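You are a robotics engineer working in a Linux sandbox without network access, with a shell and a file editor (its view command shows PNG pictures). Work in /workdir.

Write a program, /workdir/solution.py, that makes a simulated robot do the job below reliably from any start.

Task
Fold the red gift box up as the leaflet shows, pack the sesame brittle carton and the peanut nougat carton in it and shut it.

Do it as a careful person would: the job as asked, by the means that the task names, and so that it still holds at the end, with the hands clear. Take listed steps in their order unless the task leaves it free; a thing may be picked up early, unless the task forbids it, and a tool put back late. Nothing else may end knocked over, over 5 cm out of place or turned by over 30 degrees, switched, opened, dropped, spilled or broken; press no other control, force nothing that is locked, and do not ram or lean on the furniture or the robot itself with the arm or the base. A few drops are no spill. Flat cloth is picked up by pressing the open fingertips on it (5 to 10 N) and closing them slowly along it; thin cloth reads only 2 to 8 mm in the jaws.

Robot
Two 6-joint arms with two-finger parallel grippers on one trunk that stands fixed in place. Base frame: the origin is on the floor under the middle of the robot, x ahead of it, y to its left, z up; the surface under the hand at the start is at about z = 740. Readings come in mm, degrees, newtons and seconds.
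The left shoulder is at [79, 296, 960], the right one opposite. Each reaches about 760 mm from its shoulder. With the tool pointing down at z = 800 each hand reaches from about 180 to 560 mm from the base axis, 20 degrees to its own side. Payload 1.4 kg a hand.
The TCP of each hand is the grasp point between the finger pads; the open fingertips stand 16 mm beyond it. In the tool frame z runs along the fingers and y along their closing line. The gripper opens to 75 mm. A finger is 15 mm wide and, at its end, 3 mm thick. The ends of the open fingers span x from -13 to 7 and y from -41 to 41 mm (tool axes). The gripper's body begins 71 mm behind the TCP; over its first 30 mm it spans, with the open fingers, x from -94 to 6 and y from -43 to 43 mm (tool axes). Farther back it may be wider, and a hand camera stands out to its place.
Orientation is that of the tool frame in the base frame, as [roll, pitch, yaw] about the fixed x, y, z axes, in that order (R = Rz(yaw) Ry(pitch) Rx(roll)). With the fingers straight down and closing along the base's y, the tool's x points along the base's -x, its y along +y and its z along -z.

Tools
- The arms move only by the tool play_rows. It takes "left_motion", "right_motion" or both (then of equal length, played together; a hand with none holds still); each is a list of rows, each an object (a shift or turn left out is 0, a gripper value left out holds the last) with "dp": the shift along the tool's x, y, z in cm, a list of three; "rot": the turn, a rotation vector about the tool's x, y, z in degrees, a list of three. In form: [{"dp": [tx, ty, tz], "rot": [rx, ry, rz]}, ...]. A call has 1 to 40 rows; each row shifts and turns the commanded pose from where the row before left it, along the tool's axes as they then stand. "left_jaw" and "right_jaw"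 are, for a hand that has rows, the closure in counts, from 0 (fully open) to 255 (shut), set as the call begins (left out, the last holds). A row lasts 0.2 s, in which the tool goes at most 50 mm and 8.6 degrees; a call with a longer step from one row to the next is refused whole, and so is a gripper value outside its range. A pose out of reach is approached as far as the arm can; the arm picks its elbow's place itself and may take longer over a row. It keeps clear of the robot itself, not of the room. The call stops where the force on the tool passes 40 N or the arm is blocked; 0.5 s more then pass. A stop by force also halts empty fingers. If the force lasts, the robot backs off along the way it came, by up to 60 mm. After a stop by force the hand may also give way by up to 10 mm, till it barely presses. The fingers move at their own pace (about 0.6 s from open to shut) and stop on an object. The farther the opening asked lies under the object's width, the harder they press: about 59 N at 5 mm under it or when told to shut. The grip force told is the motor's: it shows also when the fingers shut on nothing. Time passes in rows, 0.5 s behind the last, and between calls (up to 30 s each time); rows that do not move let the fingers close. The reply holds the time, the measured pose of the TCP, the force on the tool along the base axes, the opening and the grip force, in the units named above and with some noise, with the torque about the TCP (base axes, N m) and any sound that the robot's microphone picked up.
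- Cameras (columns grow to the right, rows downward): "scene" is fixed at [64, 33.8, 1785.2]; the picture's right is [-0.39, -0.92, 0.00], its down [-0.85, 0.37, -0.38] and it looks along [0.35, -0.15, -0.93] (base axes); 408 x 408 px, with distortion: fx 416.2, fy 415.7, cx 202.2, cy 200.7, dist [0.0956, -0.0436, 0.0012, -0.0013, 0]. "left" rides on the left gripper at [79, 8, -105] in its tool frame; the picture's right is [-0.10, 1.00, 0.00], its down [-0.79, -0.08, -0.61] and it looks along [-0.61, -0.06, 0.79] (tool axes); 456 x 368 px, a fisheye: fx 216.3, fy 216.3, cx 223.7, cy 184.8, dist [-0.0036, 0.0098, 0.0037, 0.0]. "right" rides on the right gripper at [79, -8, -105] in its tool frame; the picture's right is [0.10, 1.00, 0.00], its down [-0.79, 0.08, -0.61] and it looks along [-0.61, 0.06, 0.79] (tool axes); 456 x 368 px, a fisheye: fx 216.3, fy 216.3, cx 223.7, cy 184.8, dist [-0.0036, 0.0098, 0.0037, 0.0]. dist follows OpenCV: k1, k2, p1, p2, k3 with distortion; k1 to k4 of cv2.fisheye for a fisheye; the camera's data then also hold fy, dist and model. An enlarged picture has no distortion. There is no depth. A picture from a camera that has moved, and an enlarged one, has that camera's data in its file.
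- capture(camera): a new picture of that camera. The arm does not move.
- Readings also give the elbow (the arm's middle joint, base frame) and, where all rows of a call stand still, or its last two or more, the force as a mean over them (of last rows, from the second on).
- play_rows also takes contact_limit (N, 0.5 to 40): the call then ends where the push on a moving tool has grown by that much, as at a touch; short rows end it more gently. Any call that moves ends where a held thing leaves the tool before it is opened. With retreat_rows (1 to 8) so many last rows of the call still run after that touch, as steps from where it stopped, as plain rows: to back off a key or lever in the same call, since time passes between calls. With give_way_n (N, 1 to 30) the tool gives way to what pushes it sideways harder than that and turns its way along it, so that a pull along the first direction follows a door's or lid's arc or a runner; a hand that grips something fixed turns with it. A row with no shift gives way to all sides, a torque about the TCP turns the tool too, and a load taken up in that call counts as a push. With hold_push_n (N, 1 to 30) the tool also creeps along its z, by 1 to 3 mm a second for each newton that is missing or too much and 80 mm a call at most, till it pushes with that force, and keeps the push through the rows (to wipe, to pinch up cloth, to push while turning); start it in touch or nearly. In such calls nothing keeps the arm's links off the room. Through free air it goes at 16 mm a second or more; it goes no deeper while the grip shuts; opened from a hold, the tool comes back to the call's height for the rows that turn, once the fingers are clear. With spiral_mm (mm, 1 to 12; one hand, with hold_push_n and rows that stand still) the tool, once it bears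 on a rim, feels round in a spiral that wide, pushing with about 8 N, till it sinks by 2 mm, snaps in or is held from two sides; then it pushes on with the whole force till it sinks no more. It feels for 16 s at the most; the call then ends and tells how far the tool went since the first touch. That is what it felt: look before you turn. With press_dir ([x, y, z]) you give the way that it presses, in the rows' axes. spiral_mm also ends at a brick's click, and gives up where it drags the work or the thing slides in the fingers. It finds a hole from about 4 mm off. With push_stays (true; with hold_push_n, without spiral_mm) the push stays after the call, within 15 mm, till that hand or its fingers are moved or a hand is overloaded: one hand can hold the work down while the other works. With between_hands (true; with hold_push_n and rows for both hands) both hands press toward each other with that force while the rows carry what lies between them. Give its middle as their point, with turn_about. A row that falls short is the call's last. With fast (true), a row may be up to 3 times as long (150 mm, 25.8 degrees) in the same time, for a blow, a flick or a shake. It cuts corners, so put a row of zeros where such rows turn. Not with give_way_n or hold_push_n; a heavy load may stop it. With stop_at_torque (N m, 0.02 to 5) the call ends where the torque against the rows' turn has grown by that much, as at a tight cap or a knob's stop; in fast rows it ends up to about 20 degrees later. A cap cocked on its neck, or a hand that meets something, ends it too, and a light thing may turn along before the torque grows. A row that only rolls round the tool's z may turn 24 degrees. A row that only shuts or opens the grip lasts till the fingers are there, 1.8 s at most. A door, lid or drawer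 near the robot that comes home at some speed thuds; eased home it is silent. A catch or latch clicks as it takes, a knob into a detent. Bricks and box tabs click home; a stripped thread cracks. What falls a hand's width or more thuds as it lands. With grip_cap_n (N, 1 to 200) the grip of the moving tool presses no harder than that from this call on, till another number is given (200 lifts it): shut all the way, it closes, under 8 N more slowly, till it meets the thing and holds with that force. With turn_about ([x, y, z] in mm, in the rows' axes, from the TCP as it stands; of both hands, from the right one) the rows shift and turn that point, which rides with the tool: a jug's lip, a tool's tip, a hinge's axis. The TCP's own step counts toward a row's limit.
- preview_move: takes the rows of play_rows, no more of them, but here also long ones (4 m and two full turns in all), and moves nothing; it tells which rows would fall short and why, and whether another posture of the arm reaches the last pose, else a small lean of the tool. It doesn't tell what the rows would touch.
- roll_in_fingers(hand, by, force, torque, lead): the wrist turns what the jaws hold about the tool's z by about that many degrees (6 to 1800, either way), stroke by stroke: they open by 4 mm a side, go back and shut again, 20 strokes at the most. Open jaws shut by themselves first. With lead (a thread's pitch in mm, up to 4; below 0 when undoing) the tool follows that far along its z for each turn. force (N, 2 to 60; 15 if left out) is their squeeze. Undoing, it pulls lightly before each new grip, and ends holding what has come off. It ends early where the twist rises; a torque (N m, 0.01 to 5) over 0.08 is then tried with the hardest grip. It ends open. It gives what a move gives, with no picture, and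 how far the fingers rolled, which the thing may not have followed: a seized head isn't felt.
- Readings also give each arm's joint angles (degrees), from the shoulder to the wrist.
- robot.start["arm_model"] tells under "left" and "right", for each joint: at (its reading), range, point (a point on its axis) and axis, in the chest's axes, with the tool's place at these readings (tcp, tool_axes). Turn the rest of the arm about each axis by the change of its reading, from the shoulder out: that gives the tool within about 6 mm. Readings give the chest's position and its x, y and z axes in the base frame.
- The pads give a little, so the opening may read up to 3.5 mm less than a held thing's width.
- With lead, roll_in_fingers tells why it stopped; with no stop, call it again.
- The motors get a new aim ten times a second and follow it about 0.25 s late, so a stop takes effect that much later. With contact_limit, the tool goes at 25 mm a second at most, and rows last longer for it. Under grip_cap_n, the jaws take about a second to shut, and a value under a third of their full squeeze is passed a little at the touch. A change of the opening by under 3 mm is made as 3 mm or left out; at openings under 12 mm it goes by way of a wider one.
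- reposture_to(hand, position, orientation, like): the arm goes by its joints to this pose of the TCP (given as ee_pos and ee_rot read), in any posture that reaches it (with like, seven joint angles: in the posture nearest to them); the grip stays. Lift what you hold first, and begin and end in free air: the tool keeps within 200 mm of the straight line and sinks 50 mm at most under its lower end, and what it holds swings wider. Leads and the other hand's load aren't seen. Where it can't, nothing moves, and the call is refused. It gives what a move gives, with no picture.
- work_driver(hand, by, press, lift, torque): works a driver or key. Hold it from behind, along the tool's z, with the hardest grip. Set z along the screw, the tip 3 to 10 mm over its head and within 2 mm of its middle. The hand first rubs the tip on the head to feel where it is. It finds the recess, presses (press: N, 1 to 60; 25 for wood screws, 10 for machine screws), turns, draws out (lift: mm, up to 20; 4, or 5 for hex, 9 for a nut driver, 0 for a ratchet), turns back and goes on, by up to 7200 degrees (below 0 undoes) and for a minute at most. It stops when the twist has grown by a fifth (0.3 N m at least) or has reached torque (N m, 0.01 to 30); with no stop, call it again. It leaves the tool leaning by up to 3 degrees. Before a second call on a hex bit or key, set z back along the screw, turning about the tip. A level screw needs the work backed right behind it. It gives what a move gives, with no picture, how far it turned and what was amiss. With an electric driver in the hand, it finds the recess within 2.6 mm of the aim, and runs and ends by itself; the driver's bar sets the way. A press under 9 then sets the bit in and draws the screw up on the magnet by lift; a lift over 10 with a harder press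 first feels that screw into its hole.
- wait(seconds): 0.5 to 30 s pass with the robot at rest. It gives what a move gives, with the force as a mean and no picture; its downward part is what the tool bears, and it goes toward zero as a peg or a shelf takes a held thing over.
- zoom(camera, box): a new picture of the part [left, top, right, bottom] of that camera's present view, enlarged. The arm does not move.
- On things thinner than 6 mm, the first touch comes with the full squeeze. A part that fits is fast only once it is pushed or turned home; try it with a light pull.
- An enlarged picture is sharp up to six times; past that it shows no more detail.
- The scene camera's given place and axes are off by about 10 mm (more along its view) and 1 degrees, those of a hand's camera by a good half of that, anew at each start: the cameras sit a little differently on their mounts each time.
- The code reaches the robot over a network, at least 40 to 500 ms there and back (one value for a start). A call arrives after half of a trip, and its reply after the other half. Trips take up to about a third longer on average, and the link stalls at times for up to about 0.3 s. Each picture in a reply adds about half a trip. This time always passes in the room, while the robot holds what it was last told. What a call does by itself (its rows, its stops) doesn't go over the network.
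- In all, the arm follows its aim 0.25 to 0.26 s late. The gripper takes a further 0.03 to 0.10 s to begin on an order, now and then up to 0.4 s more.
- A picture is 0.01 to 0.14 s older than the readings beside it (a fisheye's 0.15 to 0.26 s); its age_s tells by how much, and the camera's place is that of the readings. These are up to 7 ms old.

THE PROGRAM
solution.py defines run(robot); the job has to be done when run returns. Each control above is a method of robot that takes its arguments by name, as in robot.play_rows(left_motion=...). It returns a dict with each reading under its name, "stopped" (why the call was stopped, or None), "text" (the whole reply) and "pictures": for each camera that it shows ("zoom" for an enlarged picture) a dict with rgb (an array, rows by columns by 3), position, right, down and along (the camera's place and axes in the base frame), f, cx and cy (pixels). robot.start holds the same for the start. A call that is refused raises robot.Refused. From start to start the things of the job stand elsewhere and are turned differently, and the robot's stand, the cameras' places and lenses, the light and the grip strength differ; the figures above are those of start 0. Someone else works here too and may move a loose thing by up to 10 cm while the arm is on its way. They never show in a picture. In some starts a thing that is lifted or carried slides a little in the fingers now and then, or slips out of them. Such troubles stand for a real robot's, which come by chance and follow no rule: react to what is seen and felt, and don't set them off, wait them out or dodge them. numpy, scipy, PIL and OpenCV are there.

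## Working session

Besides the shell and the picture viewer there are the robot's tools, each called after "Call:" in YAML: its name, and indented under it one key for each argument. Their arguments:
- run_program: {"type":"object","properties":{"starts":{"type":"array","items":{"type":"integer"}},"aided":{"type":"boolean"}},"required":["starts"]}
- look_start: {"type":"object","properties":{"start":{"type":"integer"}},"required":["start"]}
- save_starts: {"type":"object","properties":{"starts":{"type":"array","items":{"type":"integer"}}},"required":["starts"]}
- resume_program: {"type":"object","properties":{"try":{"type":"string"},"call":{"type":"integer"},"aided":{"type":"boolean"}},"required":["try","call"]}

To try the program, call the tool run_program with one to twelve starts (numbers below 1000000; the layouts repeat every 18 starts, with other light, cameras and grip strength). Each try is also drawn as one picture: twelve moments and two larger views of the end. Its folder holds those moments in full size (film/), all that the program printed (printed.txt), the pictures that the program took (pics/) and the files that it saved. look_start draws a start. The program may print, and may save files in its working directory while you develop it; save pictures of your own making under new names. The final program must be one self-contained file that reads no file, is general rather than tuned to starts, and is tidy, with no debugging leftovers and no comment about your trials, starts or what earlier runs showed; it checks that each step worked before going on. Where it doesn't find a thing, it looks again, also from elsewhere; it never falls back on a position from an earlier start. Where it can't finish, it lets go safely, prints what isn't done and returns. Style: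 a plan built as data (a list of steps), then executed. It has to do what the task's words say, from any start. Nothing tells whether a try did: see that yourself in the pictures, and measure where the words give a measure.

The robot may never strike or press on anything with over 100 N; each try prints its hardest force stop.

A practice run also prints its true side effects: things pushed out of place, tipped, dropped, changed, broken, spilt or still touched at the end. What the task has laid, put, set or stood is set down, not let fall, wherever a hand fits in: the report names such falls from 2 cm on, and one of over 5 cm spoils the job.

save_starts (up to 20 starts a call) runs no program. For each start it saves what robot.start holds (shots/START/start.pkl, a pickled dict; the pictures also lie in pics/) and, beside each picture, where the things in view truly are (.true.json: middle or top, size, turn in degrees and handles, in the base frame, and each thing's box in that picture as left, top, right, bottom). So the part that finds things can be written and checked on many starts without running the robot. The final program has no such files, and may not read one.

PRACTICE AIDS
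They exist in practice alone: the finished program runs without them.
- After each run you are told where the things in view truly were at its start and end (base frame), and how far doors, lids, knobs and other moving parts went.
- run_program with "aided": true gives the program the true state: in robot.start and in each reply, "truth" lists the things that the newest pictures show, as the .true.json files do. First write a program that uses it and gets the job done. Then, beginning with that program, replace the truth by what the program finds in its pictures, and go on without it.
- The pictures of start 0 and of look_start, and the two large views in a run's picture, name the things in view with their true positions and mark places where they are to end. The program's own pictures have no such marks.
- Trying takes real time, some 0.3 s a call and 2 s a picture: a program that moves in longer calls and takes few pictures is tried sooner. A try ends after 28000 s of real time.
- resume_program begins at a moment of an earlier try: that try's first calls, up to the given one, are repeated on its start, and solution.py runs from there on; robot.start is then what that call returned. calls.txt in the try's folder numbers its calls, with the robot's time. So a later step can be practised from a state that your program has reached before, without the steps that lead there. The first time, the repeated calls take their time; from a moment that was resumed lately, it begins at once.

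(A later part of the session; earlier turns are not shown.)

```bash
cd /workdir && cat src/c_view.py src/d_arm.py src/e_belief.py
```

```text
# ---------------------------------------------------------------- pictures

class View:
    """A picture with its lens and the camera's place and axes (right, down, along)."""

    def __init__(self, picture):
        self.rgb = picture['rgb']
        self.place = np.array(picture['position'], float)
        self.rot = matrix(rotvec(np.array([picture['right'], picture['down'], picture['along']], float).T))
        self.focal = np.array([picture['f'], picture.get('fy', picture['f'])])
        self.centre = np.array([picture['cx'], picture['cy']])
        self.fisheye = picture.get('model') == 'fisheye'
        self.dist = picture.get('dist')
        r, g, b = cv2.GaussianBlur(self.rgb.astype('f4'), (0, 0), 0.6).transpose(2, 0, 1)
        self.red = (r - np.maximum(g, b)) / (r + g + 12) - np.maximum(0, (g - b) / (r + 12) - 0.12)
        self.red_step = r - 1.17 * g
        self.shade = np.log(r + 10)
        dark = (np.maximum(r, np.maximum(g, b)) < 0.5 * np.percentile(r, 85)) & (self.red < 0.14)
        self.dark = cv2.dilate(cv2.morphologyEx(dark.astype('u1'), cv2.MORPH_OPEN, np.ones((3, 3))), np.ones((5, 5)))

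    def lens(self, x):
        """Pixels of points given in the camera's own axes."""
        k = self.dist
        if self.fisheye:
            r = np.hypot(x[..., 0], x[..., 1]) + 1e-9
            t = np.arctan2(r, x[..., 2])
            u = x[..., :2] * (t * np.polyval([k[3], k[2], k[1], k[0], 1], np.minimum(t, 1.4) ** 2) / r)[..., None]
        else:
            u = x[..., :2] / np.maximum(x[..., 2:], 1e-3)
            if k is not None:
                a, b = np.moveaxis(np.clip(u, -1.1, 1.1), -1, 0)
                rr = a * a + b * b
                gain = np.polyval([k[4], k[1], k[0], 1], rr)
                u = np.stack([a * gain + 2 * k[2] * a * b + k[3] * (rr + 2 * a * a),
                              b * gain + 2 * k[3] * a * b + k[2] * (rr + 2 * b * b)], -1)
        return u * self.focal + self.centre

    def project(self, points):
        return self.lens((points - self.place) @ self.rot)

    def rays(self, pixels):
        want = (np.asarray(pixels, float) - self.centre) / self.focal
        u = want.copy()
        for _ in range(5):
            if self.fisheye:
                t = np.linalg.norm(u, axis=-1, keepdims=True) + 1e-9
                x = np.concatenate([u / t * np.sin(t), np.cos(t)], -1)
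            else:
                x = np.concatenate([u, np.ones_like(u[..., :1])], -1)
            u = u + want - (self.lens(x) - self.centre) / self.focal
        return unit(x) @ self.rot.T

    def shows(self, pixels):
        height, width = self.rgb.shape[:2]
        within = (pixels > 3).all(-1) & (pixels < [width - 4, height - 4]).all(-1)
        return within & (np.linalg.norm(pixels - self.centre, axis=-1) < 228) if self.fisheye else within


def sample(image, pixels):
    flat = pixels.reshape(-1, pixels.shape[-2], 2).astype('f4')
    values = cv2.remap(image, flat[..., 0], flat[..., 1], cv2.INTER_LINEAR, borderMode=cv2.BORDER_REPLICATE)
    return values.reshape(pixels.shape[:-1] + image.shape[2:])


def outline_points(view, shape):
    """Points of the blank's edges that show against the background: place, panel, pixel and outward normal."""
    panel = EDGES[:, 0].astype(int)
    rot, shift = shape.rot[panel], shape.shift[panel]
    from_inside = np.einsum('ni,ni->n', view.place - shift, rot[:, :, 2]) > CARD / 2
    points = np.einsum('nij,nj->ni', rot, np.c_[EDGES[:, 1:3], from_inside * CARD]) + shift
    pixels = view.project(points)
    along = view.project(points + np.einsum('nij,nj->ni', rot[:, :, :2], EDGES[:, 3:5])) - pixels
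    normals = unit(np.c_[-along[:, 1], along[:, 0]]) * np.where(from_inside, 1, -1)[:, None]
    keep = np.flatnonzero(view.shows(pixels) & ((points - view.place) @ view.rot[:, 2] > 5))
    for off in (1.5, 4, -2.5):
        if len(keep):
            hit = np.isfinite(shape.first_hit(view.place, view.rays(pixels[keep] + off * normals[keep])))
            keep = keep[hit == (off < 0)]
    if len(keep):
        keep = keep[sample(view.dark, pixels[keep]) == 0]
    weight = np.minimum(1, np.linalg.norm(along[keep], axis=1) * 4 / 3)
    return points[keep], panel[keep], pixels[keep], normals[keep], weight


def find_edges(view, pixels, normals, reach):
    """How far along each normal, within its reach, the picture goes from red to not red (nan where it does not)."""
    span = np.ceil(reach.max()) + 3
    steps = np.arange(-span, span + 0.1, 0.5)
    at = pixels[:, None] + steps[None, :, None] * normals[:, None]
    red, level = np.clip(sample(view.red, at), 0.1, 0.3), sample(view.red_step, at)
    offs, at = steps[6:-6], at[:, 6:-6]
    fall = (level[:, 5:-7] - level[:, 7:-5]) / np.maximum(level[:, 1:-11], 8)
    good = red[:, :-12] + red[:, 2:-10] - red[:, 10:-2] - red[:, 12:] > 0.22
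    good &= view.shows(at) & (sample(view.dark, at) == 0) & (np.abs(offs) <= reach[:, None])
    best = np.argmax(np.where(good, np.minimum(fall, 0.5) - 0.4 * np.abs(offs) / (reach[:, None] + 4), -9), 1)
    rows = np.arange(len(best))
    near = np.clip(best[:, None] + np.arange(-3, 4), 0, len(offs) - 1)
    weight = np.clip(fall[rows[:, None], near], 0, None) ** 2 + 1e-9
    return np.where(good[rows, best], (weight * offs[near]).sum(1) / weight.sum(1), np.nan)


def finger_end(view, outward):
    """The pixel of the dark finger's very end in an enlarged picture; outward is the way that it points."""
    level = cv2.GaussianBlur(view.rgb[..., 0].astype('f4'), (0, 0), 1.0)
    dark = level < 0.6 * np.percentile(level, 3) + 0.4 * np.percentile(level, 45)
    count, labels, stats, _ = cv2.connectedComponentsWithStats(dark.astype('u1'))
    rooted = [i for i in range(1, count) if (labels[-1] == i).any() and not (labels[0] == i).any()]
    if not rooted:
        return None
    pixels = np.argwhere(labels == max(rooted, key=lambda i: stats[i, cv2.CC_STAT_AREA]))[:, ::-1]
    ahead = pixels @ outward
    end = pixels[ahead > ahead.max() - view.focal[0] / 120]
    end = end.mean(0) + (ahead.max() - (end @ outward).mean()) * outward
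    radius = view.focal[0] / 12
    filled = (np.linalg.norm(pixels - end, axis=1) < radius).sum() / (np.pi * radius ** 2)
    return end if 0.12 < filled < 0.24 else None


# ---------------------------------------------------------------- the arms

TIP = np.array([1.0, 0.0, 16.0])                            # end of the shut fingers, in the tool frame
STIFFNESS = np.radians([80, 80, 80, 10, 10, 10]) * 1000     # N mm for each degree that a joint trails
STICTION = np.array([0.28, 0.85, 0.45, 0.52, 0.57, 0.42])   # degrees by which a moving joint trails
BACKLASH = np.array([0.18, 0.05, 0.03, 0.08, 0.06, 0.04])
SAG = np.array([0.0, 0.054, 0.138, 0.2, 0.6, 0.0]) / 1000   # degrees unseen by the motor, for each N mm
# What a start changes: joint offsets, shift and tilt of the arm's base, shift and tilt of the camera.
ARM_ERROR = vec(np.zeros(9), -0.15, -0.9, np.zeros(7))
ARM_SPREAD = vec(1, 1, 1, 4, 1.5, 2.5, [15] * 3, 0.3, 0.3, 0.1, [8] * 3, [0.6] * 3)


class Arm:
    """One arm's kinematics, as its motors read them and as they truly are."""
    JOINTS = [0, 1, 3, 4, 5, 6]

    def __init__(self, model, chest, axes):
        axes = np.array(axes, float).T
        self.zero = np.array(model['at'])[self.JOINTS]
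        self.limits = np.array(model['range'])[self.JOINTS]
        self.points = np.array(model['point'])[self.JOINTS] @ axes.T + chest
        self.axes = unit(np.array(model['axis'])[self.JOINTS] @ axes.T)
        self.tcp = axes @ model['tcp'] + chest
        self.tcp_rot = matrix(rotvec(axes @ np.array(model['tool_axes']).T))
        self.error = ARM_ERROR.copy()

    def chain(self, q):
        """The tool's place and axes, and a point and the axis of each joint."""
        rot, shift, points, axes = np.eye(3), np.zeros(3), [], []
        for axis, point, angle in zip(self.axes, self.points, q - self.zero):
            points.append(rot @ point + shift)
            axes.append(rot @ axis)
            step = turn(axis, angle)
            rot, shift = rot @ step, shift + rot @ (point - step @ point)
        return rot @ self.tcp + shift, rot @ self.tcp_rot, np.array(points), np.array(axes)

    def sag(self, q):
        p, rot, points, axes = self.chain(q)
        masses = [((points[1] + points[2]) / 2, 1.3, 2), ((points[2] + points[3]) / 2, 1.0, 3), (points[4], 0.45, 4),
                  (points[5], 0.4, 5), (p + rot @ vec(-22, 0, -111), 0.85, 6)]
        torque = np.zeros(6)
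        for centre, mass, joints in masses:
            torque[:joints] -= 9.81 * mass * np.cross(axes[:joints], centre - points[:joints])[:, 2]
        return SAG * torque

    def base(self):
        rot = matrix(self.error[9:12])
        return rot, self.points[0] - rot @ self.points[0] + self.error[6:9]

    def true_chain(self, q, lead=0.0):
        """Like chain, but in truth, for readings q of joints that last moved the way of lead."""
        p, rot, points, axes = self.chain(q + self.error[:6] + self.sag(q) - BACKLASH * lead)
        tilt, shift = self.base()
        return tilt @ p + shift, tilt @ rot, points @ tilt.T + shift, axes @ tilt.T

    def solve(self, p, rot, q):
        """The readings at which the tool truly has this pose (None out of reach), searched from q."""
        tilt, shift = self.base()
        p, rot, q = tilt.T @ (p - shift), tilt.T @ rot, q + self.error[:6]
        for _ in range(40):
            at, now, points, axes = self.chain(q)
            miss = vec(p - at, 200 * np.radians(rotvec(rot @ now.T)))
            if np.abs(miss).max() < 0.05:
                q = q - self.error[:6] - self.sag(q)
                return q if self.room(q) > 0 else None
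            jac = np.vstack([np.cross(axes, at - points).T, 200 * axes.T])
            step = np.linalg.solve(jac.T @ jac + 25 * np.eye(6), jac.T @ miss)
            q = q + np.degrees(step * min(1, 0.4 / np.abs(step).max()))
        return None

    def room(self, q):
        """Degrees to the nearest joint limit."""
        return np.minimum(q - self.limits[:, 0], self.limits[:, 1] - q).min()


# ---------------------------------------------------------------- what the pictures have shown so far

class Belief:
    """A Kalman filter over the errors of the arms and cameras, the box's place and the angle of each crease."""
    ARM = {'left': slice(0, 18), 'right': slice(18, 36)}
    SCENE, BOX, ANGLES = slice(36, 42), slice(42, 45), slice(45, 45 + len(FOLDS))

    def __init__(self, arms):
        self.arms = arms
        self.mean = vec(ARM_ERROR, ARM_ERROR, np.zeros(9 + len(FOLDS)))
        self.cov = np.diag(vec(ARM_SPREAD, ARM_SPREAD, [15] * 3, [1.2] * 3, 50, 50, 20, [0.3] * len(FOLDS)) ** 2)
        for hand in HANDS:
            arms[hand].error = self.mean[self.ARM[hand]]

    @property
    def origin(self):
        return vec(self.mean[self.BOX][:2], TABLE)

    @property
    def yaw(self):
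        return self.mean[self.BOX][2]

    @property
    def shape(self):
        return Shape(self.mean[self.ANGLES])

    def angle(self, fold):
        return self.mean[self.ANGLES][FOLDS.index(fold)]

    def doubt(self, fold):
        i = self.ANGLES.start + FOLDS.index(fold)
        return np.sqrt(self.cov[i, i])

    def to_box(self, point):
        return (point - self.origin) @ turn(UP, self.yaw)

    def to_room(self, point):
        return point @ turn(UP, self.yaw).T + self.origin

    def assume(self, fold, angle, spread):
        """Forgets a crease's angle and takes this one."""
        i = self.ANGLES.start + FOLDS.index(fold)
        self.cov[i, :] = self.cov[:, i] = 0
        self.mean[i], self.cov[i, i] = angle, spread ** 2

    def loosen(self, mm, degrees, creases=0.0):
        """The box may have been shifted and turned, and its creases bent, by about so much."""
        self.cov[self.BOX, self.BOX] += np.diag([mm, mm, degrees]) ** 2
        self.cov[self.ANGLES, self.ANGLES] += creases ** 2 * np.eye(len(FOLDS))

    def camera(self, shot):
        """A shot's camera in the room: place, axes, and how these shift and turn with the state."""
        jac = np.zeros((6, len(self.mean)))
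        if shot.camera == 'scene':
            error = self.mean[self.SCENE]
            jac[:, self.SCENE] = np.eye(6)
            return shot.mount[0] + error[:3], matrix(error[3:]) @ shot.mount[1], jac
        arm = self.arms[shot.camera]
        p, rot, points, axes = arm.true_chain(shot.q, shot.lead)
        given = rot @ shot.mount[1]
        place = p + rot @ shot.mount[0] + given @ arm.error[12:15]
        part = jac[:, self.ARM[shot.camera]]
        part[:3, :6], part[3:, :6] = np.radians(np.cross(axes, place - points)).T, axes.T
        part[:3, 6:9] = part[3:, 9:12] = np.eye(3)
        part[:3, 9:12] = np.radians(np.cross(np.eye(3), place - points[0])).T
        part[:3, 12:15] = part[3:, 15:18] = given
        return place, given @ matrix(arm.error[15:18]), jac

    def set_view(self, shot, local=np.zeros(6)):
        """Puts the shot's camera into the box frame and tells how it moves there with the state."""
        place, rot, jac = self.camera(shot)
        jac[:2, self.BOX.start:self.BOX.start + 2] = -np.eye(2)
        jac[:, self.BOX.start + 2] = -vec(np.radians(np.cross(UP, place - self.origin)), UP)
        back = turn(UP, -self.yaw)
        shot.place, shot.rot = self.to_box(place) + local[:3], matrix(local[3:]) @ back @ rot
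        return np.vstack([back @ jac[:3], back @ jac[3:]])

    def fit(self, shot):
        """Lays the blank's outline on the picture's and learns from it; returns the share of it that matched."""
        size = len(self.mean)
        before = vec(self.mean, np.zeros(6))
        prior = np.diag(vec(np.zeros(size), [shot.play] * 3, [shot.play / 4] * 3) ** 2)
        prior[:size, :size] = self.cov
        firmness = np.linalg.inv(prior)
        state, share = before.copy(), 0.0
        for widen in (3, 2.5, 1.8, 1.2, 0.7, 0.4, 0.2, 0.1):
            moves = np.c_[self.set_view(shot, state[size:]), np.eye(6)]
            shape = self.shape
            points, panel, pixels, normals, weight = outline_points(shot, shape)
            if len(points) < 10:
                share = 0.0
                break
            pull = np.stack([((shot.project(points + 0.1 * e) - pixels) * normals).sum(1) * 10 for e in np.eye(3)], 1)
            jac = -np.c_[pull, np.radians(np.cross(points - shot.place, pull))] @ moves
            swing = np.cross(shape.axis[None], points[:, None] - shape.pivot[None])
            jac[:, self.ANGLES] = np.radians(np.einsum('nkj,nj->nk', swing, pull)) * CARRIED[panel]
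            reach = np.minimum(widen * np.sqrt(((jac @ prior) * jac).sum(1)), 12 * widen) + 2.5
            miss = find_edges(shot, pixels, normals, reach)
            found = np.isfinite(miss)
            miss, step = np.where(found, miss, 0), np.zeros(len(state))
            for scale in (2, 3, 4, 5, 5):
                trust = found * weight / ((1 + ((miss - jac @ step) * scale / reach) ** 2) * (0.6 + reach / 6)) ** 2
                gained = firmness + jac.T @ (jac * trust[:, None])
                step = np.linalg.solve(gained, jac.T @ (trust * miss) - firmness @ (state - before))
            state += step
            self.mean[:] = state[:size]
            shot.matched = np.bincount(panel, found & (np.abs(miss - jac @ step) < 1), len(NAMES))
            shot.sought = np.bincount(panel, minlength=len(NAMES))
            share = shot.matched.sum() / len(points)
        if share < 0.45:
            self.mean[:] = before[:size]
            self.set_view(shot)
        else:
            self.set_view(shot, state[size:])
            self.cov = np.linalg.inv(gained)[:size, :size]
        return share

    def finger_ray(self, shot, point):
        """The way from a hand's camera to a point of its tool, in the camera's axes."""
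        error = self.arms[shot.camera].error
        return unit(((point - shot.mount[0]) @ shot.mount[1] - error[12:15]) @ matrix(error[15:18]))

    def learn_finger(self, shot, point, pixel):
        """Learns from where a known point of the tool shows in its own camera."""
        columns = np.arange(12, 18) + self.ARM[shot.camera].start
        before = self.mean.copy()
        for _ in range(3):
            expected = shot.lens(self.finger_ray(shot, point))
            jac = np.zeros((2, len(self.mean)))
            for i in columns:
                self.mean[i] += 0.01
                jac[:, i] = (shot.lens(self.finger_ray(shot, point)) - expected) / 0.01
                self.mean[i] -= 0.01
            gain = self.cov @ jac.T @ np.linalg.inv(jac @ self.cov @ jac.T + (shot.focal[0] / 800) ** 2 * np.eye(2))
            self.mean[:] = before + gain @ (pixel - expected + jac @ (self.mean - before))
        self.cov -= gain @ jac @ self.cov
```

```bash
cd /workdir && cat src/f_rig.py dev/dev.py
```

```text
# ---------------------------------------------------------------- moving and looking

FINGER_END = np.array([6.0, 2.0, 15.5])      # as the hand's camera sees it; y counts from the finger's inner face


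def aim(at, heading, lean=(0, 0), force=(0, 0, 0), point=TIP):
    """A waypoint: the tool's point is at this place and pushes with this force, the tool standing as tool() says."""
    return vec(at, heading, lean, force, point)


def aim_axes(at, rot, force=(0, 0, 0), point=TIP):
    """Like aim, for a tool whose axes are given."""
    back = -rot[:, 2]
    lean = unit(back[:2]) * np.degrees(np.arccos(np.clip(back[2], -1, 1)))
    upright = matrix([lean[1], -lean[0], 0]) @ rot
    return aim(at, np.degrees(np.arctan2(upright[1, 0], upright[0, 0])), lean, force, point)


def lowest(heading, lean=(0, 0), opening=0.0):
    """The point of the fingers' ends that comes down on the table first."""
    down = np.clip(-tool(heading, *lean)[2] * 20, -1, 1)
    return TIP + [5 * down[0], (2 + opening / 2) * down[1], 0]


class Rig:
    """The robot, moved along waypoints of its fingertips' true places."""

    def __init__(self, robot):
        self.robot, self.reading = robot, robot.start
        chest, axes = np.array(self.reading['chest position']), self.reading['chest axes']
        self.arms = {hand: Arm(self.reading['arm_model'][hand], chest, axes) for hand in HANDS}
        self.belief = Belief(self.arms)
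        self.sent, self.planned, self.force, self.lead, self.mount = {}, {}, {}, {}, {}
        for hand in HANDS:
            self.take_over(hand)
            view, (p, rot) = View(self.reading['pictures'][hand]), self.sent[hand]
            self.mount[hand] = (view.place - p) @ rot, rot.T @ view.rot
        view = View(self.reading['pictures']['scene'])
        self.mount['scene'] = view.place, view.rot

    def call(self, control, **arguments):
        reply = getattr(self.robot, control)(**arguments)
        if 'clock' in reply:
            self.reading = reply
        return reply

    def joints(self, hand):
        return np.array(self.reading[hand + '_joint angles'])[Arm.JOINTS]

    def take_over(self, hand):
        """Goes on from where the hand is read to be."""
        rot = Rotation.from_euler('xyz', self.reading[hand + '_ee_rot'], degrees=True).as_matrix()
        self.sent[hand] = np.array(self.reading[hand + '_ee_pos'], float), rot
        self.planned[hand], self.force[hand], self.lead[hand] = self.joints(hand), np.zeros(3), np.zeros(6)

    def start_afresh(self, stopped):
        """After a call that fell short: makes the robot's aim and ours the same again."""
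        for hand in HANDS:
            if not stopped:
                try:
                    self.call('reposture_to', hand=hand, position=self.reading[hand + '_ee_pos'],
                              orientation=self.reading[hand + '_ee_rot'], like=self.reading[hand + '_joint angles'])
                except self.robot.Refused:
                    pass
            self.take_over(hand)

    def tip(self, hand, point=TIP):
        """Where a point of the tool truly is, in the room."""
        p, rot, _, _ = self.arms[hand].true_chain(self.joints(hand), self.lead[hand])
        return p + rot @ point

    def natural(self, hand, at):
        """The heading at which this hand's wrist is not rolled."""
        x, y = self.arms[hand].points[0][:2] - at[:2]
        return np.degrees(np.arctan2(y, x)) % 360

    def present(self, hand, point=TIP):
        """The waypoint, in the room, that the hand was last sent to."""
        p, rot, _, _ = self.arms[hand].true_chain(self.planned[hand])
        return aim_axes(p + rot @ point, rot, self.force[hand], point)

    def on_box(self, waypoint):
        """Turns a waypoint of the box frame into one of the room."""
        spin = turn(UP, self.belief.yaw)
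        at, heading, lean, force, point = np.split(waypoint, [3, 4, 6, 9])
        return aim(self.belief.to_room(at), heading + self.belief.yaw, spin[:2, :2] @ lean, spin @ force, point)

    def posture(self, hand, waypoint, near=None):
        rot = tool(*waypoint[3:6])
        near = vec(30, 30, 90, 50, 90, 0) if near is None else near
        return self.arms[hand].solve(waypoint[:3] - rot @ waypoint[9:], rot, near)

    def row(self, hand, waypoint):
        """The row that brings the hand to a waypoint, allowing for its soft and sticking joints."""
        arm = self.arms[hand]
        q = self.posture(hand, waypoint, self.planned[hand])
        if q is None:
            raise GiveUp(f'the {hand} hand cannot reach {np.round(waypoint[:6])}')
        self.lead[hand] = np.clip(self.lead[hand] + (q - self.planned[hand]) / 0.1, -1, 1)
        self.planned[hand], self.force[hand] = q, waypoint[6:9]
        p, rot, points, axes = arm.chain(q)
        torque = np.cross(axes, p + rot @ waypoint[9:] - points) @ waypoint[6:9]
        p, rot, _, _ = arm.chain(q + torque / STIFFNESS + (STICTION + BACKLASH) * self.lead[hand])
        (last_p, last_rot), self.sent[hand] = self.sent[hand], (p, rot)
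        return {'dp': ((p - last_p) @ last_rot / 10).tolist(), 'rot': rotvec(last_rot.T @ rot).tolist()}

    def move(self, paths, speed=120, rest=0, jaws=None, **options):
        """Moves each hand of paths through its waypoints (in the room), the hands keeping step."""
        plans = {hand: [self.present(hand, path[0][9:])] + [w.copy() for w in path] for hand, path in paths.items()}
        stages = max(map(len, plans.values()))
        for hand, plan in plans.items():
            plan += [plan[-1]] * (stages - len(plan))
            for w in plan:
                w[3] = self.natural(hand, w) + wrap(w[3] - self.natural(hand, w))
        kept = [dict(d) for d in (self.sent, self.planned, self.force, self.lead)]
        rows = {hand: [] for hand in plans}
        try:
            for k in range(1, stages):
                changes = [np.split(plan[k] - plan[k - 1], [3, 6, 9]) for plan in plans.values()]
                count = max(max(np.linalg.norm(shift) * 5 / speed, np.linalg.norm(spin) / min(6, speed / 8),
                                np.linalg.norm(force) / 2, 1) for shift, spin, force, _ in changes)
                for t in np.linspace(0, 1, int(np.ceil(count)) + 1)[1:]:
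                    for hand, plan in plans.items():
                        rows[hand].append(self.row(hand, plan[k - 1] + t * (plan[k] - plan[k - 1])))
        except GiveUp:
            self.sent, self.planned, self.force, self.lead = kept
            raise
        for hand, opening in (jaws or {}).items():
            options[hand + '_jaw'] = int(round(255 * (1 - opening / 75)))
        total = len(next(iter(rows.values()))) + rest
        for first in range(0, total, 40):
            motions = {hand + '_motion': (r + [{}] * rest)[first:first + 40] for hand, r in rows.items()}
            reply = self.call('play_rows', **motions, **options)
            if reply['stopped'] or 'out of reach' in reply['text']:
                self.start_afresh(bool(reply['stopped']))
                return False
        return True

    def go(self, left=None, right=None, **options):
        """Like move, with waypoints of the box frame."""
        paths = {'left': left, 'right': right}
        return self.move({hand: [self.on_box(w) for w in path] for hand, path in paths.items() if path}, **options)

    def jaws(self, cap=200, **openings):
        self.move({hand: [self.present(hand)] for hand in openings}, jaws=openings, rest=4, grip_cap_n=cap)

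    def shot(self, camera, box=None):
        """A new picture, or an enlarged part of one, with what is needed to place its camera."""
        if box is None:
            shot = View(self.call('capture', camera=camera)['pictures'][camera])
        else:
            shot = View(self.call('zoom', camera=camera, box=[int(v) for v in box])['pictures']['zoom'])
        shot.camera, shot.mount, shot.play = camera, self.mount[camera], 0.3
        if camera in HANDS:
            shot.q, shot.lead = self.joints(camera), self.lead[camera]
            shot.play = 0.5 + 0.15 * np.linalg.norm(self.force[camera])
        return shot

    def learn_fingers(self, hand, whole):
        """Finds the ends of the open fingers in their camera; returns how many it found."""
        found = 0
        for side in (-1, 1):
            point = (FINGER_END + [0, self.reading[hand + '_opening'] / 2, 0]) * [1, side, 1]
            middle = whole.lens(self.belief.finger_ray(whole, point))
            close = self.shot(hand, vec(middle - [38, 34], middle + [38, 34]))
            ends = [close.lens(self.belief.finger_ray(close, point + [ahead, 0, 0])) for ahead in (0, 1)]
            pixel = finger_end(close, unit(ends[1] - ends[0]))
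            if pixel is not None and np.linalg.norm(pixel - ends[0]) < close.focal[0] / 7:
                self.belief.learn_finger(close, point, pixel)
                found += 1
        return found


import pickle,base64,zlib,time
np.set_printoptions(precision=1,suppress=True,linewidth=200)
TRUTH={};FRESH=[];CALLS=[0];SHOTS=[]
def tname(n):
    n=n.replace('red gift box ','').replace(' wall top',' top').replace(' wall','').replace('lid wing','wing').replace(' flap','');return n
def note(r):
    if 'truth' in r:
        FRESH[:]=[tname(t['name']) for t in r['truth']]
        for t in r['truth']: TRUTH[tname(t['name'])]=t
_call=Rig.call
def call(self,control,**kw):
    r=_call(self,control,**kw);note(r);CALLS[0]+=1
    if control=='play_rows':
        extra=[l for l in r['text'].split('\n') if l and not l.startswith(('left_','right_','clock','chest','left joints','right joints','stops so far'))]
        if extra or r['stopped']: print('   >>',CALLS[0],r['stopped'],[e[:200] for e in extra])
    return r
Rig.call=call
def short(n): return ''.join(w[0] for w in n.split()) if ' ' in n else n
def tangles(): return ' '.join(short(n)+'=%.1f'%TRUTH[n]['now'] for n in FOLDS if n in FRESH and abs(TRUTH[n]['now'])>0.7)
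def bangles(b): return ' '.join(short(n)+'=%.1f(%.1f)'%(b.angle(n),b.doubt(n)) for n in FOLDS if abs(b.angle(n))>1.5)
def tbox():
    t=TRUTH.get('red gift box');return t and (t['centre'],t['yaw'],t['tilt'])
def now(n): return TRUTH[n]['now'] if n in FRESH else np.nan
_fit=Belief.fit
def fit(self,shot):
    m,c=self.mean.copy(),self.cov.copy()
    s=_fit(self,shot)
    SHOTS.append(dict(call=CALLS[0],camera=shot.camera,mount=shot.mount,play=shot.play,q=getattr(shot,'q',None),lead=getattr(shot,'lead',None),m0=m,c0=c,m1=self.mean.copy(),share=s,place=shot.place,rot=shot.rot,truth={n:TRUTH[n].get('now') for n in FRESH}))
    return s
Belief.fit=fit
def checkpoint(obj,name):
    rig=getattr(obj,'rig',obj);robot,reading=rig.robot,rig.reading;rig.robot=None;rig.reading={k:v for k,v in reading.items() if k!='pictures'}
    flat=lambda o:{k:v for k,v in o.__dict__.items() if k not in('rig','belief','arms')}
    pickle.dump(dict(calls=CALLS[0],rig=flat(rig),belief=flat(rig.belief),arms={h:flat(a) for h,a in rig.arms.items()},job=flat(obj) if obj is not rig else {},truth=TRUTH),open('ck_%s.pkl'%name,'wb'))
    rig.robot,rig.reading=robot,reading
    print('CHECKPOINT',name,'call',CALLS[0],'t=%.0f'%reading['clock'])
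def restore(robot):
    d=pickle.loads(zlib.decompress(base64.b64decode(STATE)))
    rig=Rig.__new__(Rig);rig.__dict__.update(d['rig']);rig.robot=robot;rig.arms={}
    for h in HANDS: a=rig.arms[h]=Arm.__new__(Arm);a.__dict__.update(d['arms'][h])
    b=rig.belief=Belief.__new__(Belief);b.__dict__.update(d['belief']);b.arms=rig.arms
    for h in HANDS: rig.arms[h].error=b.mean[b.ARM[h]]
    CALLS[0]=d['calls'];TRUTH.update(d['truth']);note(robot.start)
    return rig,d['job']
def dump(rig): pickle.dump((SHOTS,{h:a.__dict__ for h,a in rig.arms.items()}),open('shots.pkl','wb'))
PARK={'left':aim([300,280,930],180),'right':aim([300,-280,930],180)}
def quick_cal(robot):
    note(robot.start);g=Rig(robot);b=g.belief
    t=TRUTH['red gift box'];b.mean[b.BOX]=[*t['centre'][:2],t['yaw']];b.cov[b.BOX,b.BOX]=np.diag([1,1,.5])
    c=b.origin
    g.move({h:[PARK[h]] for h in HANDS},jaws={h:75 for h in HANDS})
    for h,s in(('left',1),('right',-1)):
        for k,(d,hd,ln) in enumerate([((-40,40,150),-20,(0,0)),((-60,60,110),-80,(0,20)),((-50,0,110),30,(-20,0)),((0,30,100),-40,(-20,25))]):
            g.move({h:[aim(c+vec(d)*[1,s,1],180+s*hd,vec(ln)*[1,s])]},rest=1)
            shot=g.shot(h)
            if k==0: g.learn_fingers(h,shot)
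            b.fit(shot)
        g.learn_fingers(h,shot)
        g.move({h:[PARK[h]]})
    return g
def cam_tool(g,shot):
    e=g.arms[shot.camera].error
    given=shot.rot@matrix(e[15:18]).T;R=given@shot.mount[1].T
    return shot.place-given@e[12:15]-R@shot.mount[0],R
def low(at,heading,lean=(0,0),force=(0,0,0),opening=0): return aim(at,heading,lean,force,lowest(heading,lean,opening))
def look(g,h,mm=1,deg=.5,cr=.3,tag=''):
    b=g.belief;b.loosen(mm,deg,cr);s=g.shot(h);sh=b.fit(s);print(' look',tag,h,'%.2f/%d'%(sh,s.sought.sum()),b.mean[b.BOX],tbox(),'|',bangles(b),'|',tangles());return s
def drag2(g,goal,yaw,f=3.5):
    b=g.belief;c=b.origin;d=wrap(yaw-b.yaw);n=max(2,int(abs(d)/8)+1)
    P={}
    for h,s in(('left',1),('right',-1)):
        r=turn(UP,-d/2)@vec(0,s*100,0);P[h]=[c+(vec(goal,TABLE)-c)*t+turn(UP,d*t)@r+[0,0,CARD] for t in np.linspace(0,1,n+1)]
    W=lambda h,p,z=0,F=(0,0,0):low(p+[0,0,z],180,(-5,20 if h=='left' else -20),F)
    g.move({h:[W(h,P[h][0],60),W(h,P[h][0],8)] for h in HANDS},jaws={h:0 for h in HANDS})
    g.move({h:[W(h,P[h][0],-1),W(h,P[h][0],-1,(0,0,-f))] for h in HANDS},speed=20)
    F=lambda h,i:0.55*(f+1)*unit(P[h][i]-P[h][i-1])+[0,0,-f]
    g.move({h:[W(h,P[h][i],-1,F(h,i)) for i in range(1,n+1)]+[W(h,P[h][-1],-1,(0,0,-f))] for h in HANDS},speed=50)
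    g.move({h:[W(h,P[h][-1],10),W(h,P[h][-1],90)] for h in HANDS},rest=1)
    b.mean[b.BOX]=[*goal,b.yaw+d];look(g,'left',8,3);look(g,'right',0,0)
def prise(g,h,edge,out,heading,radius,top,N,holder,holdat,holdhead,holdlean,side=(0,0),back=(4,20),speed=25,HF=30):
    b=g.belief;out=vec(out,0);edge=vec(edge,0);side=vec(side)
    tipy=37.5*np.sign(tool(heading)[:,1]@out)
    pt=lowest(heading,side+back[0]*out[:2]);pt[1]=tipy
    W=lambda r,z,f=0,up=0,bk=back[0]:aim(edge+out*r+[0,0,z],heading,side+bk*out[:2],-f*out+[0,0,up],pt)
    Hd=lambda z,f=0,dn=0:low(vec(holdat,z),holdhead,holdlean,f*out+[0,0,-dn])
    g.go(**{h:[W(3,60),W(3,9)],holder:[Hd(60),Hd(9)]},jaws={h:75,holder:75},rest=1);look(g,h)
    g.go(**{h:[W(3,0),W(3,-.5,0,-3)],holder:[Hd(1),Hd(1,0,HF)]},speed=20)
    g.go(**{h:[W(-1,-.5,N+2,-3),W(-1,-.5,N,-1.5)],holder:[Hd(1,N*.6,HF)]},speed=25);p0=b.to_box(g.tip(h,pt))
    path=[]
    for th in np.arange(6,top+1,6):
        n=N*np.interp(th,[0,24,top],[1,1,.5])
        path.append(W(radius*(cos(th)-1),radius*sin(th),n*cos(th),1.5-n*sin(th),np.interp(th,[6,36],back)))
    g.go(**{h:path},speed=speed);print(h,edge,p0,'->',b.to_box(g.tip(h,pt)),tangles(),tbox())
    last=path[-1].copy();last[6:9]=0;away=last.copy();away[:3]+=out*radius*.7+[0,0,5];up=away.copy();up[2]=90
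    g.go(**{h:[last,away,up],holder:[Hd(1,0,10),Hd(1,0,10),Hd(80)]},speed=70,rest=1)
    g.shot(h);g.shot('scene');print('   rest',tangles(),tbox())

def shape_with(b,**ang):
    a=b.mean[b.ANGLES].copy()
    for k,v in ang.items():
        for i,n in enumerate(FOLDS):
            if k==short(n): a[i]=v
    return Shape(a)
def tip(g,h,p=TIP): return g.belief.to_box(g.tip(h,p))
def rep(g,tag,h=None,p=TIP):
    print(tag,'t=%.0f'%g.reading['clock'],'' if h is None else '%s F%s'%(tip(g,h,p),vec(g.reading[h+'_force'])@turn(UP,g.belief.yaw)),tangles(),tbox())
def holder(at,heading,lean,opening=75):
    if np.isscalar(lean): lean=lean*vec(cos(heading),sin(heading))
    pt=lowest(heading,lean)
    back=-tool(heading,*lean)[:,2]
    return lambda z,F=(0,0,0):aim(vec(at,1)+back*(z-1)/back[2],heading,lean,F,pt)
def prise2(g,h,edge,out,heading,radius,top,other,Hd,N=9,D=4,side=(0,0),op=30,HF=20):
    b=g.belief;out=vec(out,0);edge=vec(edge,0);side=vec(side)
    pt=lowest(heading,side+7*out[:2]);pt[1]=op/2*np.sign(tool(heading)[:,1]@out)
    W=lambda r,z,f=0,up=0,bk=7:aim(edge+out*r+[0,0,z],heading,side+bk*out[:2],-f*out+[0,0,up],pt)
    g.go(**{h:[W(3,70),W(3,9)],other:[Hd(70),Hd(9)]},jaws={h:op,other:75},rest=1);look(g,h)
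    g.go(**{h:[W(3,0),W(3,-.5,0,-D)],other:[Hd(1),Hd(1,(0,0,-HF))]},speed=20)
    g.go(**{h:[W(-1,-.5,N+2,-D),W(-1,-.5,N,-D/2)],other:[Hd(1,N*.5*out+[0,0,-HF])]},speed=25);rep(g,'engaged',h,pt)
    def arc(th):
        n=np.interp(th,[0,24,54],[N,N,0]);be=np.interp(th,[6,36],[7,20]);s=np.interp(th,[24,70],[0,12]);ft=np.interp(th,[24,54],[0,2])
        r,z=(radius*cos(th)-s*sin(be),radius*sin(th)-s*cos(be)) if th<=70 else ((radius-12)*cos(th)+.8*sin(th),(radius-12)*sin(th))
        return W(r-radius,z,n*cos(th)+ft*sin(th),np.interp(th,[0,24,54],[1.5,1.5,0])-n*sin(th)+ft*cos(th),be)
    return arc,pt

def prise3(g,h,edge,out,heading,radius,top,other,Hd,N=8,D=4,side=(0,0),op=30,HF=20,first=20):
    b=g.belief;out=vec(out,0);edge=vec(edge,0);side=vec(side)
    pt=lowest(heading,side+7*out[:2]);pt[1]=op/2*np.sign(tool(heading)[:,1]@out)
    W=lambda r,z,f=0,up=0,bk=7:aim(edge+out*r+[0,0,z],heading,side+bk*out[:2],-f*out+[0,0,up],pt)
    g.go(**{h:[W(3,50),W(3,9)],other:[Hd(60),Hd(9)]},jaws={h:op,other:75},rest=1);look(g,h)
    g.go(**{h:[W(3,0),W(3,-.5,0,-D)],other:[Hd(1),Hd(1,(0,0,-HF))]},speed=20)
    g.go(**{h:[W(-1,-.5,N+2,-D),W(-1,-.5,N,-D/2)],other:[Hd(1,N*.5*out+[0,0,-HF])]},speed=25);rep(g,'engaged',h,pt)
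    A=lambda th,n,s,be:W(radius*(cos(th)-1)-s*sin(be),radius*sin(th)-s*cos(be),n*cos(th),1.5-n*sin(th),be)
    g.go(**{h:[A(th,N,0,np.interp(th,[6,36],[7,20])) for th in np.linspace(0,first,4)[1:]]},speed=40);rep(g,'first',h,pt)
    g.go(**{h:[W(8,radius*sin(first),bk=12),W(8,8,bk=15)]},speed=60);rep(g,' rest',h,pt)
    g.go(**{h:[W(6,0,bk=15),W(4,-.5,0,-2,15),W(-1,-.5,5,-2,15)]},speed=25);rep(g,'engaged',h,pt)
    def arc(th):
        n=np.interp(th,[0,24,54],[5,5,0]);be=np.interp(th,[6,36],[15,20]);s=np.interp(th,[5,24,70],[4,5,12]);ft=np.interp(th,[24,54],[0,2])
        r,z=(radius*cos(th)-s*sin(be),radius*sin(th)-s*cos(be)) if th<=70 else ((radius-12)*cos(th)+.8*sin(th),(radius-12)*sin(th))
        return W(r-radius,z,n*cos(th)+ft*sin(th),np.interp(th,[0,24,54],[1.5,1.5,0])-n*sin(th)+ft*cos(th),be)
    g.go(**{h:[arc(t) for t in np.arange(12,top+1,6)]},speed=40);rep(g,'top',h,pt)
    w=arc(top);w[6:9]=0;v=w.copy();v[:3]=edge+out*8+[0,0,w[2]];u=v.copy();u[2]=70
    g.go(**{h:[w,v,u],other:[Hd(1,(0,0,-HF)),Hd(1),Hd(80)]},speed=70,rest=1);rep(g,' rest')

def prise4(g,h,edge,out,heading,radius,top,other,Hd,N=10,D=4,side=(0,0),op=30,HF=20,be=7,steps=1):
    b=g.belief;out=vec(out,0);edge=vec(edge,0);side=vec(side)
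    pt=lowest(heading,side+be*out[:2]);pt[1]=op/2*np.sign(tool(heading)[:,1]@out)
    W=lambda r,z,f=0,up=0:aim(edge+out*r+[0,0,z],heading,side+be*out[:2],-f*out+[0,0,up],pt)
    g.go(**{h:[W(3,50),W(3,9)],other:[Hd(60),Hd(9)]},jaws={h:op,other:75},rest=1);b.loosen(1,.5);b.fit(g.shot(h))
    g.go(**{h:[W(3,0),W(3,-.5,0,-D)],other:[Hd(1),Hd(1,(0,0,-HF))]},speed=20)
    g.go(**{h:[W(-1,-.5,N,-D),W(-1,-.5,N,-D/2)],other:[Hd(1,N*.5*out+[0,0,-HF])]},speed=25);rep(g,'engaged',h,pt)
    A=lambda th,n:W(radius*(cos(th)-1),radius*sin(th),n*cos(th),2-n*sin(th))
    for part in np.array_split(np.linspace(0,top,9)[1:],steps):
        g.go(**{h:[A(th,N) for th in part]},speed=40);rep(g,' at %.0f'%part[-1],h,pt)
    g.go(**{h:[A(top,0),W(8,radius*sin(top)),W(8,60)],other:[Hd(1,(0,0,-HF)),Hd(1),Hd(80)]},speed=70,rest=1);g.shot(h);rep(g,' rest')

def prise5(g,h,fold,edge,out,heading,radius,side,start=0,N=10,D=4,top=54):
    b=g.belief;out=vec(out,0);edge=vec(edge,0);side=vec(side)
    pt=lowest(heading,side+7*out[:2]);pt[1]=15*np.sign(tool(heading)[:,1]@out)
    W=lambda r,z,f=0,up=0:aim(edge+out*r+[0,0,z],heading,side+7*out[:2],-f*out+[0,0,up],pt)
    s=radius*sin(start);r0=radius*(cos(start)-1)-s*sin(7)
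    g.go(**{h:[W(r0+3,9),W(r0+3,0),W(r0+3,-.5,0,-D),W(r0-1,-.5,N,-D),W(r0-1,-.5,N,-D/2)]},speed=22);rep(g,'engaged',h,pt)
    A=lambda th,n,a:W(radius*(cos(th)-1)-s*sin(7),radius*sin(th)-s,n*cos(a),2-n*sin(a))
    th=start
    for k in range(5):
        to=min(top+4,th+20)
        g.go(**{h:[A(t,N,max(th,t-8)) for t in np.linspace(th,to,4)[1:]]},speed=40)
        p=tip(g,h,pt);th=np.degrees(np.arcsin(np.clip((p[2]+s)/radius,0,1)));rep(g,' to %.0f est %.0f'%(to,th),h,pt)
        if th>top-8: break
    g.go(**{h:[A(th,0,0),W(8,radius*sin(th)),W(8,40)]},speed=70,rest=1);g.shot(h);rep(g,' rest')
    return W
def truthset(g):
    g.shot('scene');b=g.belief
    for n in FOLDS:
        if n in FRESH: b.assume(n,TRUTH[n]['now'],1.5)
def bend(g,h,pose,angles,f,tag='',top=9,extra=lambda:None):
    for a in angles:
        w=pose(a);t=unit(pose(a+1)[:3]-pose(a-1)[:3])
        for k in range(3):
            w[6:9]=f*t;g.go(**{h:[w]},speed=50)
            d=w[:3]-tip(g,h,w[9:]);lag=d@t
            print('  ',tag,a,'f=%.1f lag=%.1f'%(f,lag),d,vec(g.reading[h+'_force'])@turn(UP,g.belief.yaw))
            f=np.clip(f+np.clip(.12*lag,-1,1.2),0,top)
            if lag<5: break
        extra()
    return f
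def G(b,th,la,w,ga,p=(98,166,.8),f=0,pt=(0,0,8),wt=None):
    iw=NAMES.index('right wing')
    S=shape_with(b,rw=w,back=th,lid=la);St=shape_with(b,rw=wt or w,back=th,lid=la)
    R=St.rot[iw]@turn(UP,ga)@np.array([[0,0,-1],[-1,0,0],[0,1,0.]])
    return aim_axes(S.place('right wing',p),R,S.rot[2][:,2]*f,vec(pt))
def mir(w,s):
    if s>0: return w
    w=w.copy();w[[0,4,6,10]]*=-1;w[3]=180-w[3];return w
HN={1:'right',-1:'left'}
def sgo(g,s,main=None,other=None,jaw=None,ojaw=None,**k):
    P={HN[s]:main and [mir(w,s) for w in main],HN[-s]:other and [mir(w,s) for w in other]}
    J={h:v for h,v in((HN[s],jaw),(HN[-s],ojaw)) if v is not None}
    return g.go(**P,jaws=J,**k)
def stip(g,s,p=TIP): return tip(g,HN[s],p*[1,s,1])*[s,1,1]
def sbend(g,s,pose,angles,f,**k): return bend(g,HN[s],lambda a:mir(pose(a),s),angles,f,**k)
HOME=aim([190,-50,130],-30,(15,-10))
def see(g,s,tag=''):
    g.shot(HN[s]);A=list(FRESH);g.shot('scene');FRESH.extend(A);b=g.belief
    for n in FOLDS:
        if n in FRESH: b.assume(n,TRUTH[n]['now'],1.5)
    rep(g,tag)
def ears(g,s,deep=165,op=12):
    b=g.belief;side=HN[s];keys=[-15,55,95,125,165]
    def B(phi,f=0,r=36):
        o=[np.interp(phi,keys,v) for v in([-108,-106,-88,-88,-88],[50,48,34,10,-2],[-24,-27,-37,-42,-42])]
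        return aim(shape_with(b,back=88,rbe=phi).place('right back ear',(76+r,53.5+20,-4)),o[0],o[1:],[-f*sin(phi),-f*cos(phi),0])
    w=B(-15);w[1]+=24;u=w.copy();u[:3]+=[50,-5,45]
    sgo(g,s,[u,w],jaw=0)
    sgo(g,s,[B(p,np.interp(p,[0,90],[.3,1.2])) for p in(-15,10,35,60,85,110)],speed=50);see(g,s,'ear 110 %s'%stip(g,s))
    sbend(g,s,B,(130,150,deep),1.4,top=3,extra=lambda:see(g,s))
    w=B(70);u=w.copy();u[:3]+=[50,-25,50]
    sgo(g,s,[B(140),B(110),B(90),w,u,HOME],speed=70,rest=1);see(g,s,'rest')
    pt=vec(1,-22,16)
    F=lambda phi,f=0:aim(vec(76+36*cos(phi),-53.5+36*sin(phi),33),0,(15,-8),[-f*sin(phi),f*cos(phi),0],pt)
    w=F(-35);u=w.copy();u[2]=85
    sgo(g,s,[u,w],jaw=44)
    sgo(g,s,[F(p,np.interp(p,[0,90],[.3,1.2])) for p in(-15,10,35,60,85,110,128)]+[aim([50,-53.5,33],0,(15,-4),(-.7,0,0))],speed=50);see(g,s,'front ear %s'%stip(g,s))
    w=aim([50,-53.5,33],0,(15,-4))
    sgo(g,s,[w],jaw=op,rest=5,grip_cap_n=10);see(g,s,'squeezed %s'%g.reading[side+'_opening'])
    sgo(g,s,[w],jaw=44,rest=3);w=F(80);u=w.copy();u[2]=85
    sgo(g,s,[F(110),w,u,HOME],speed=70,rest=1);see(g,s,'rest')
```

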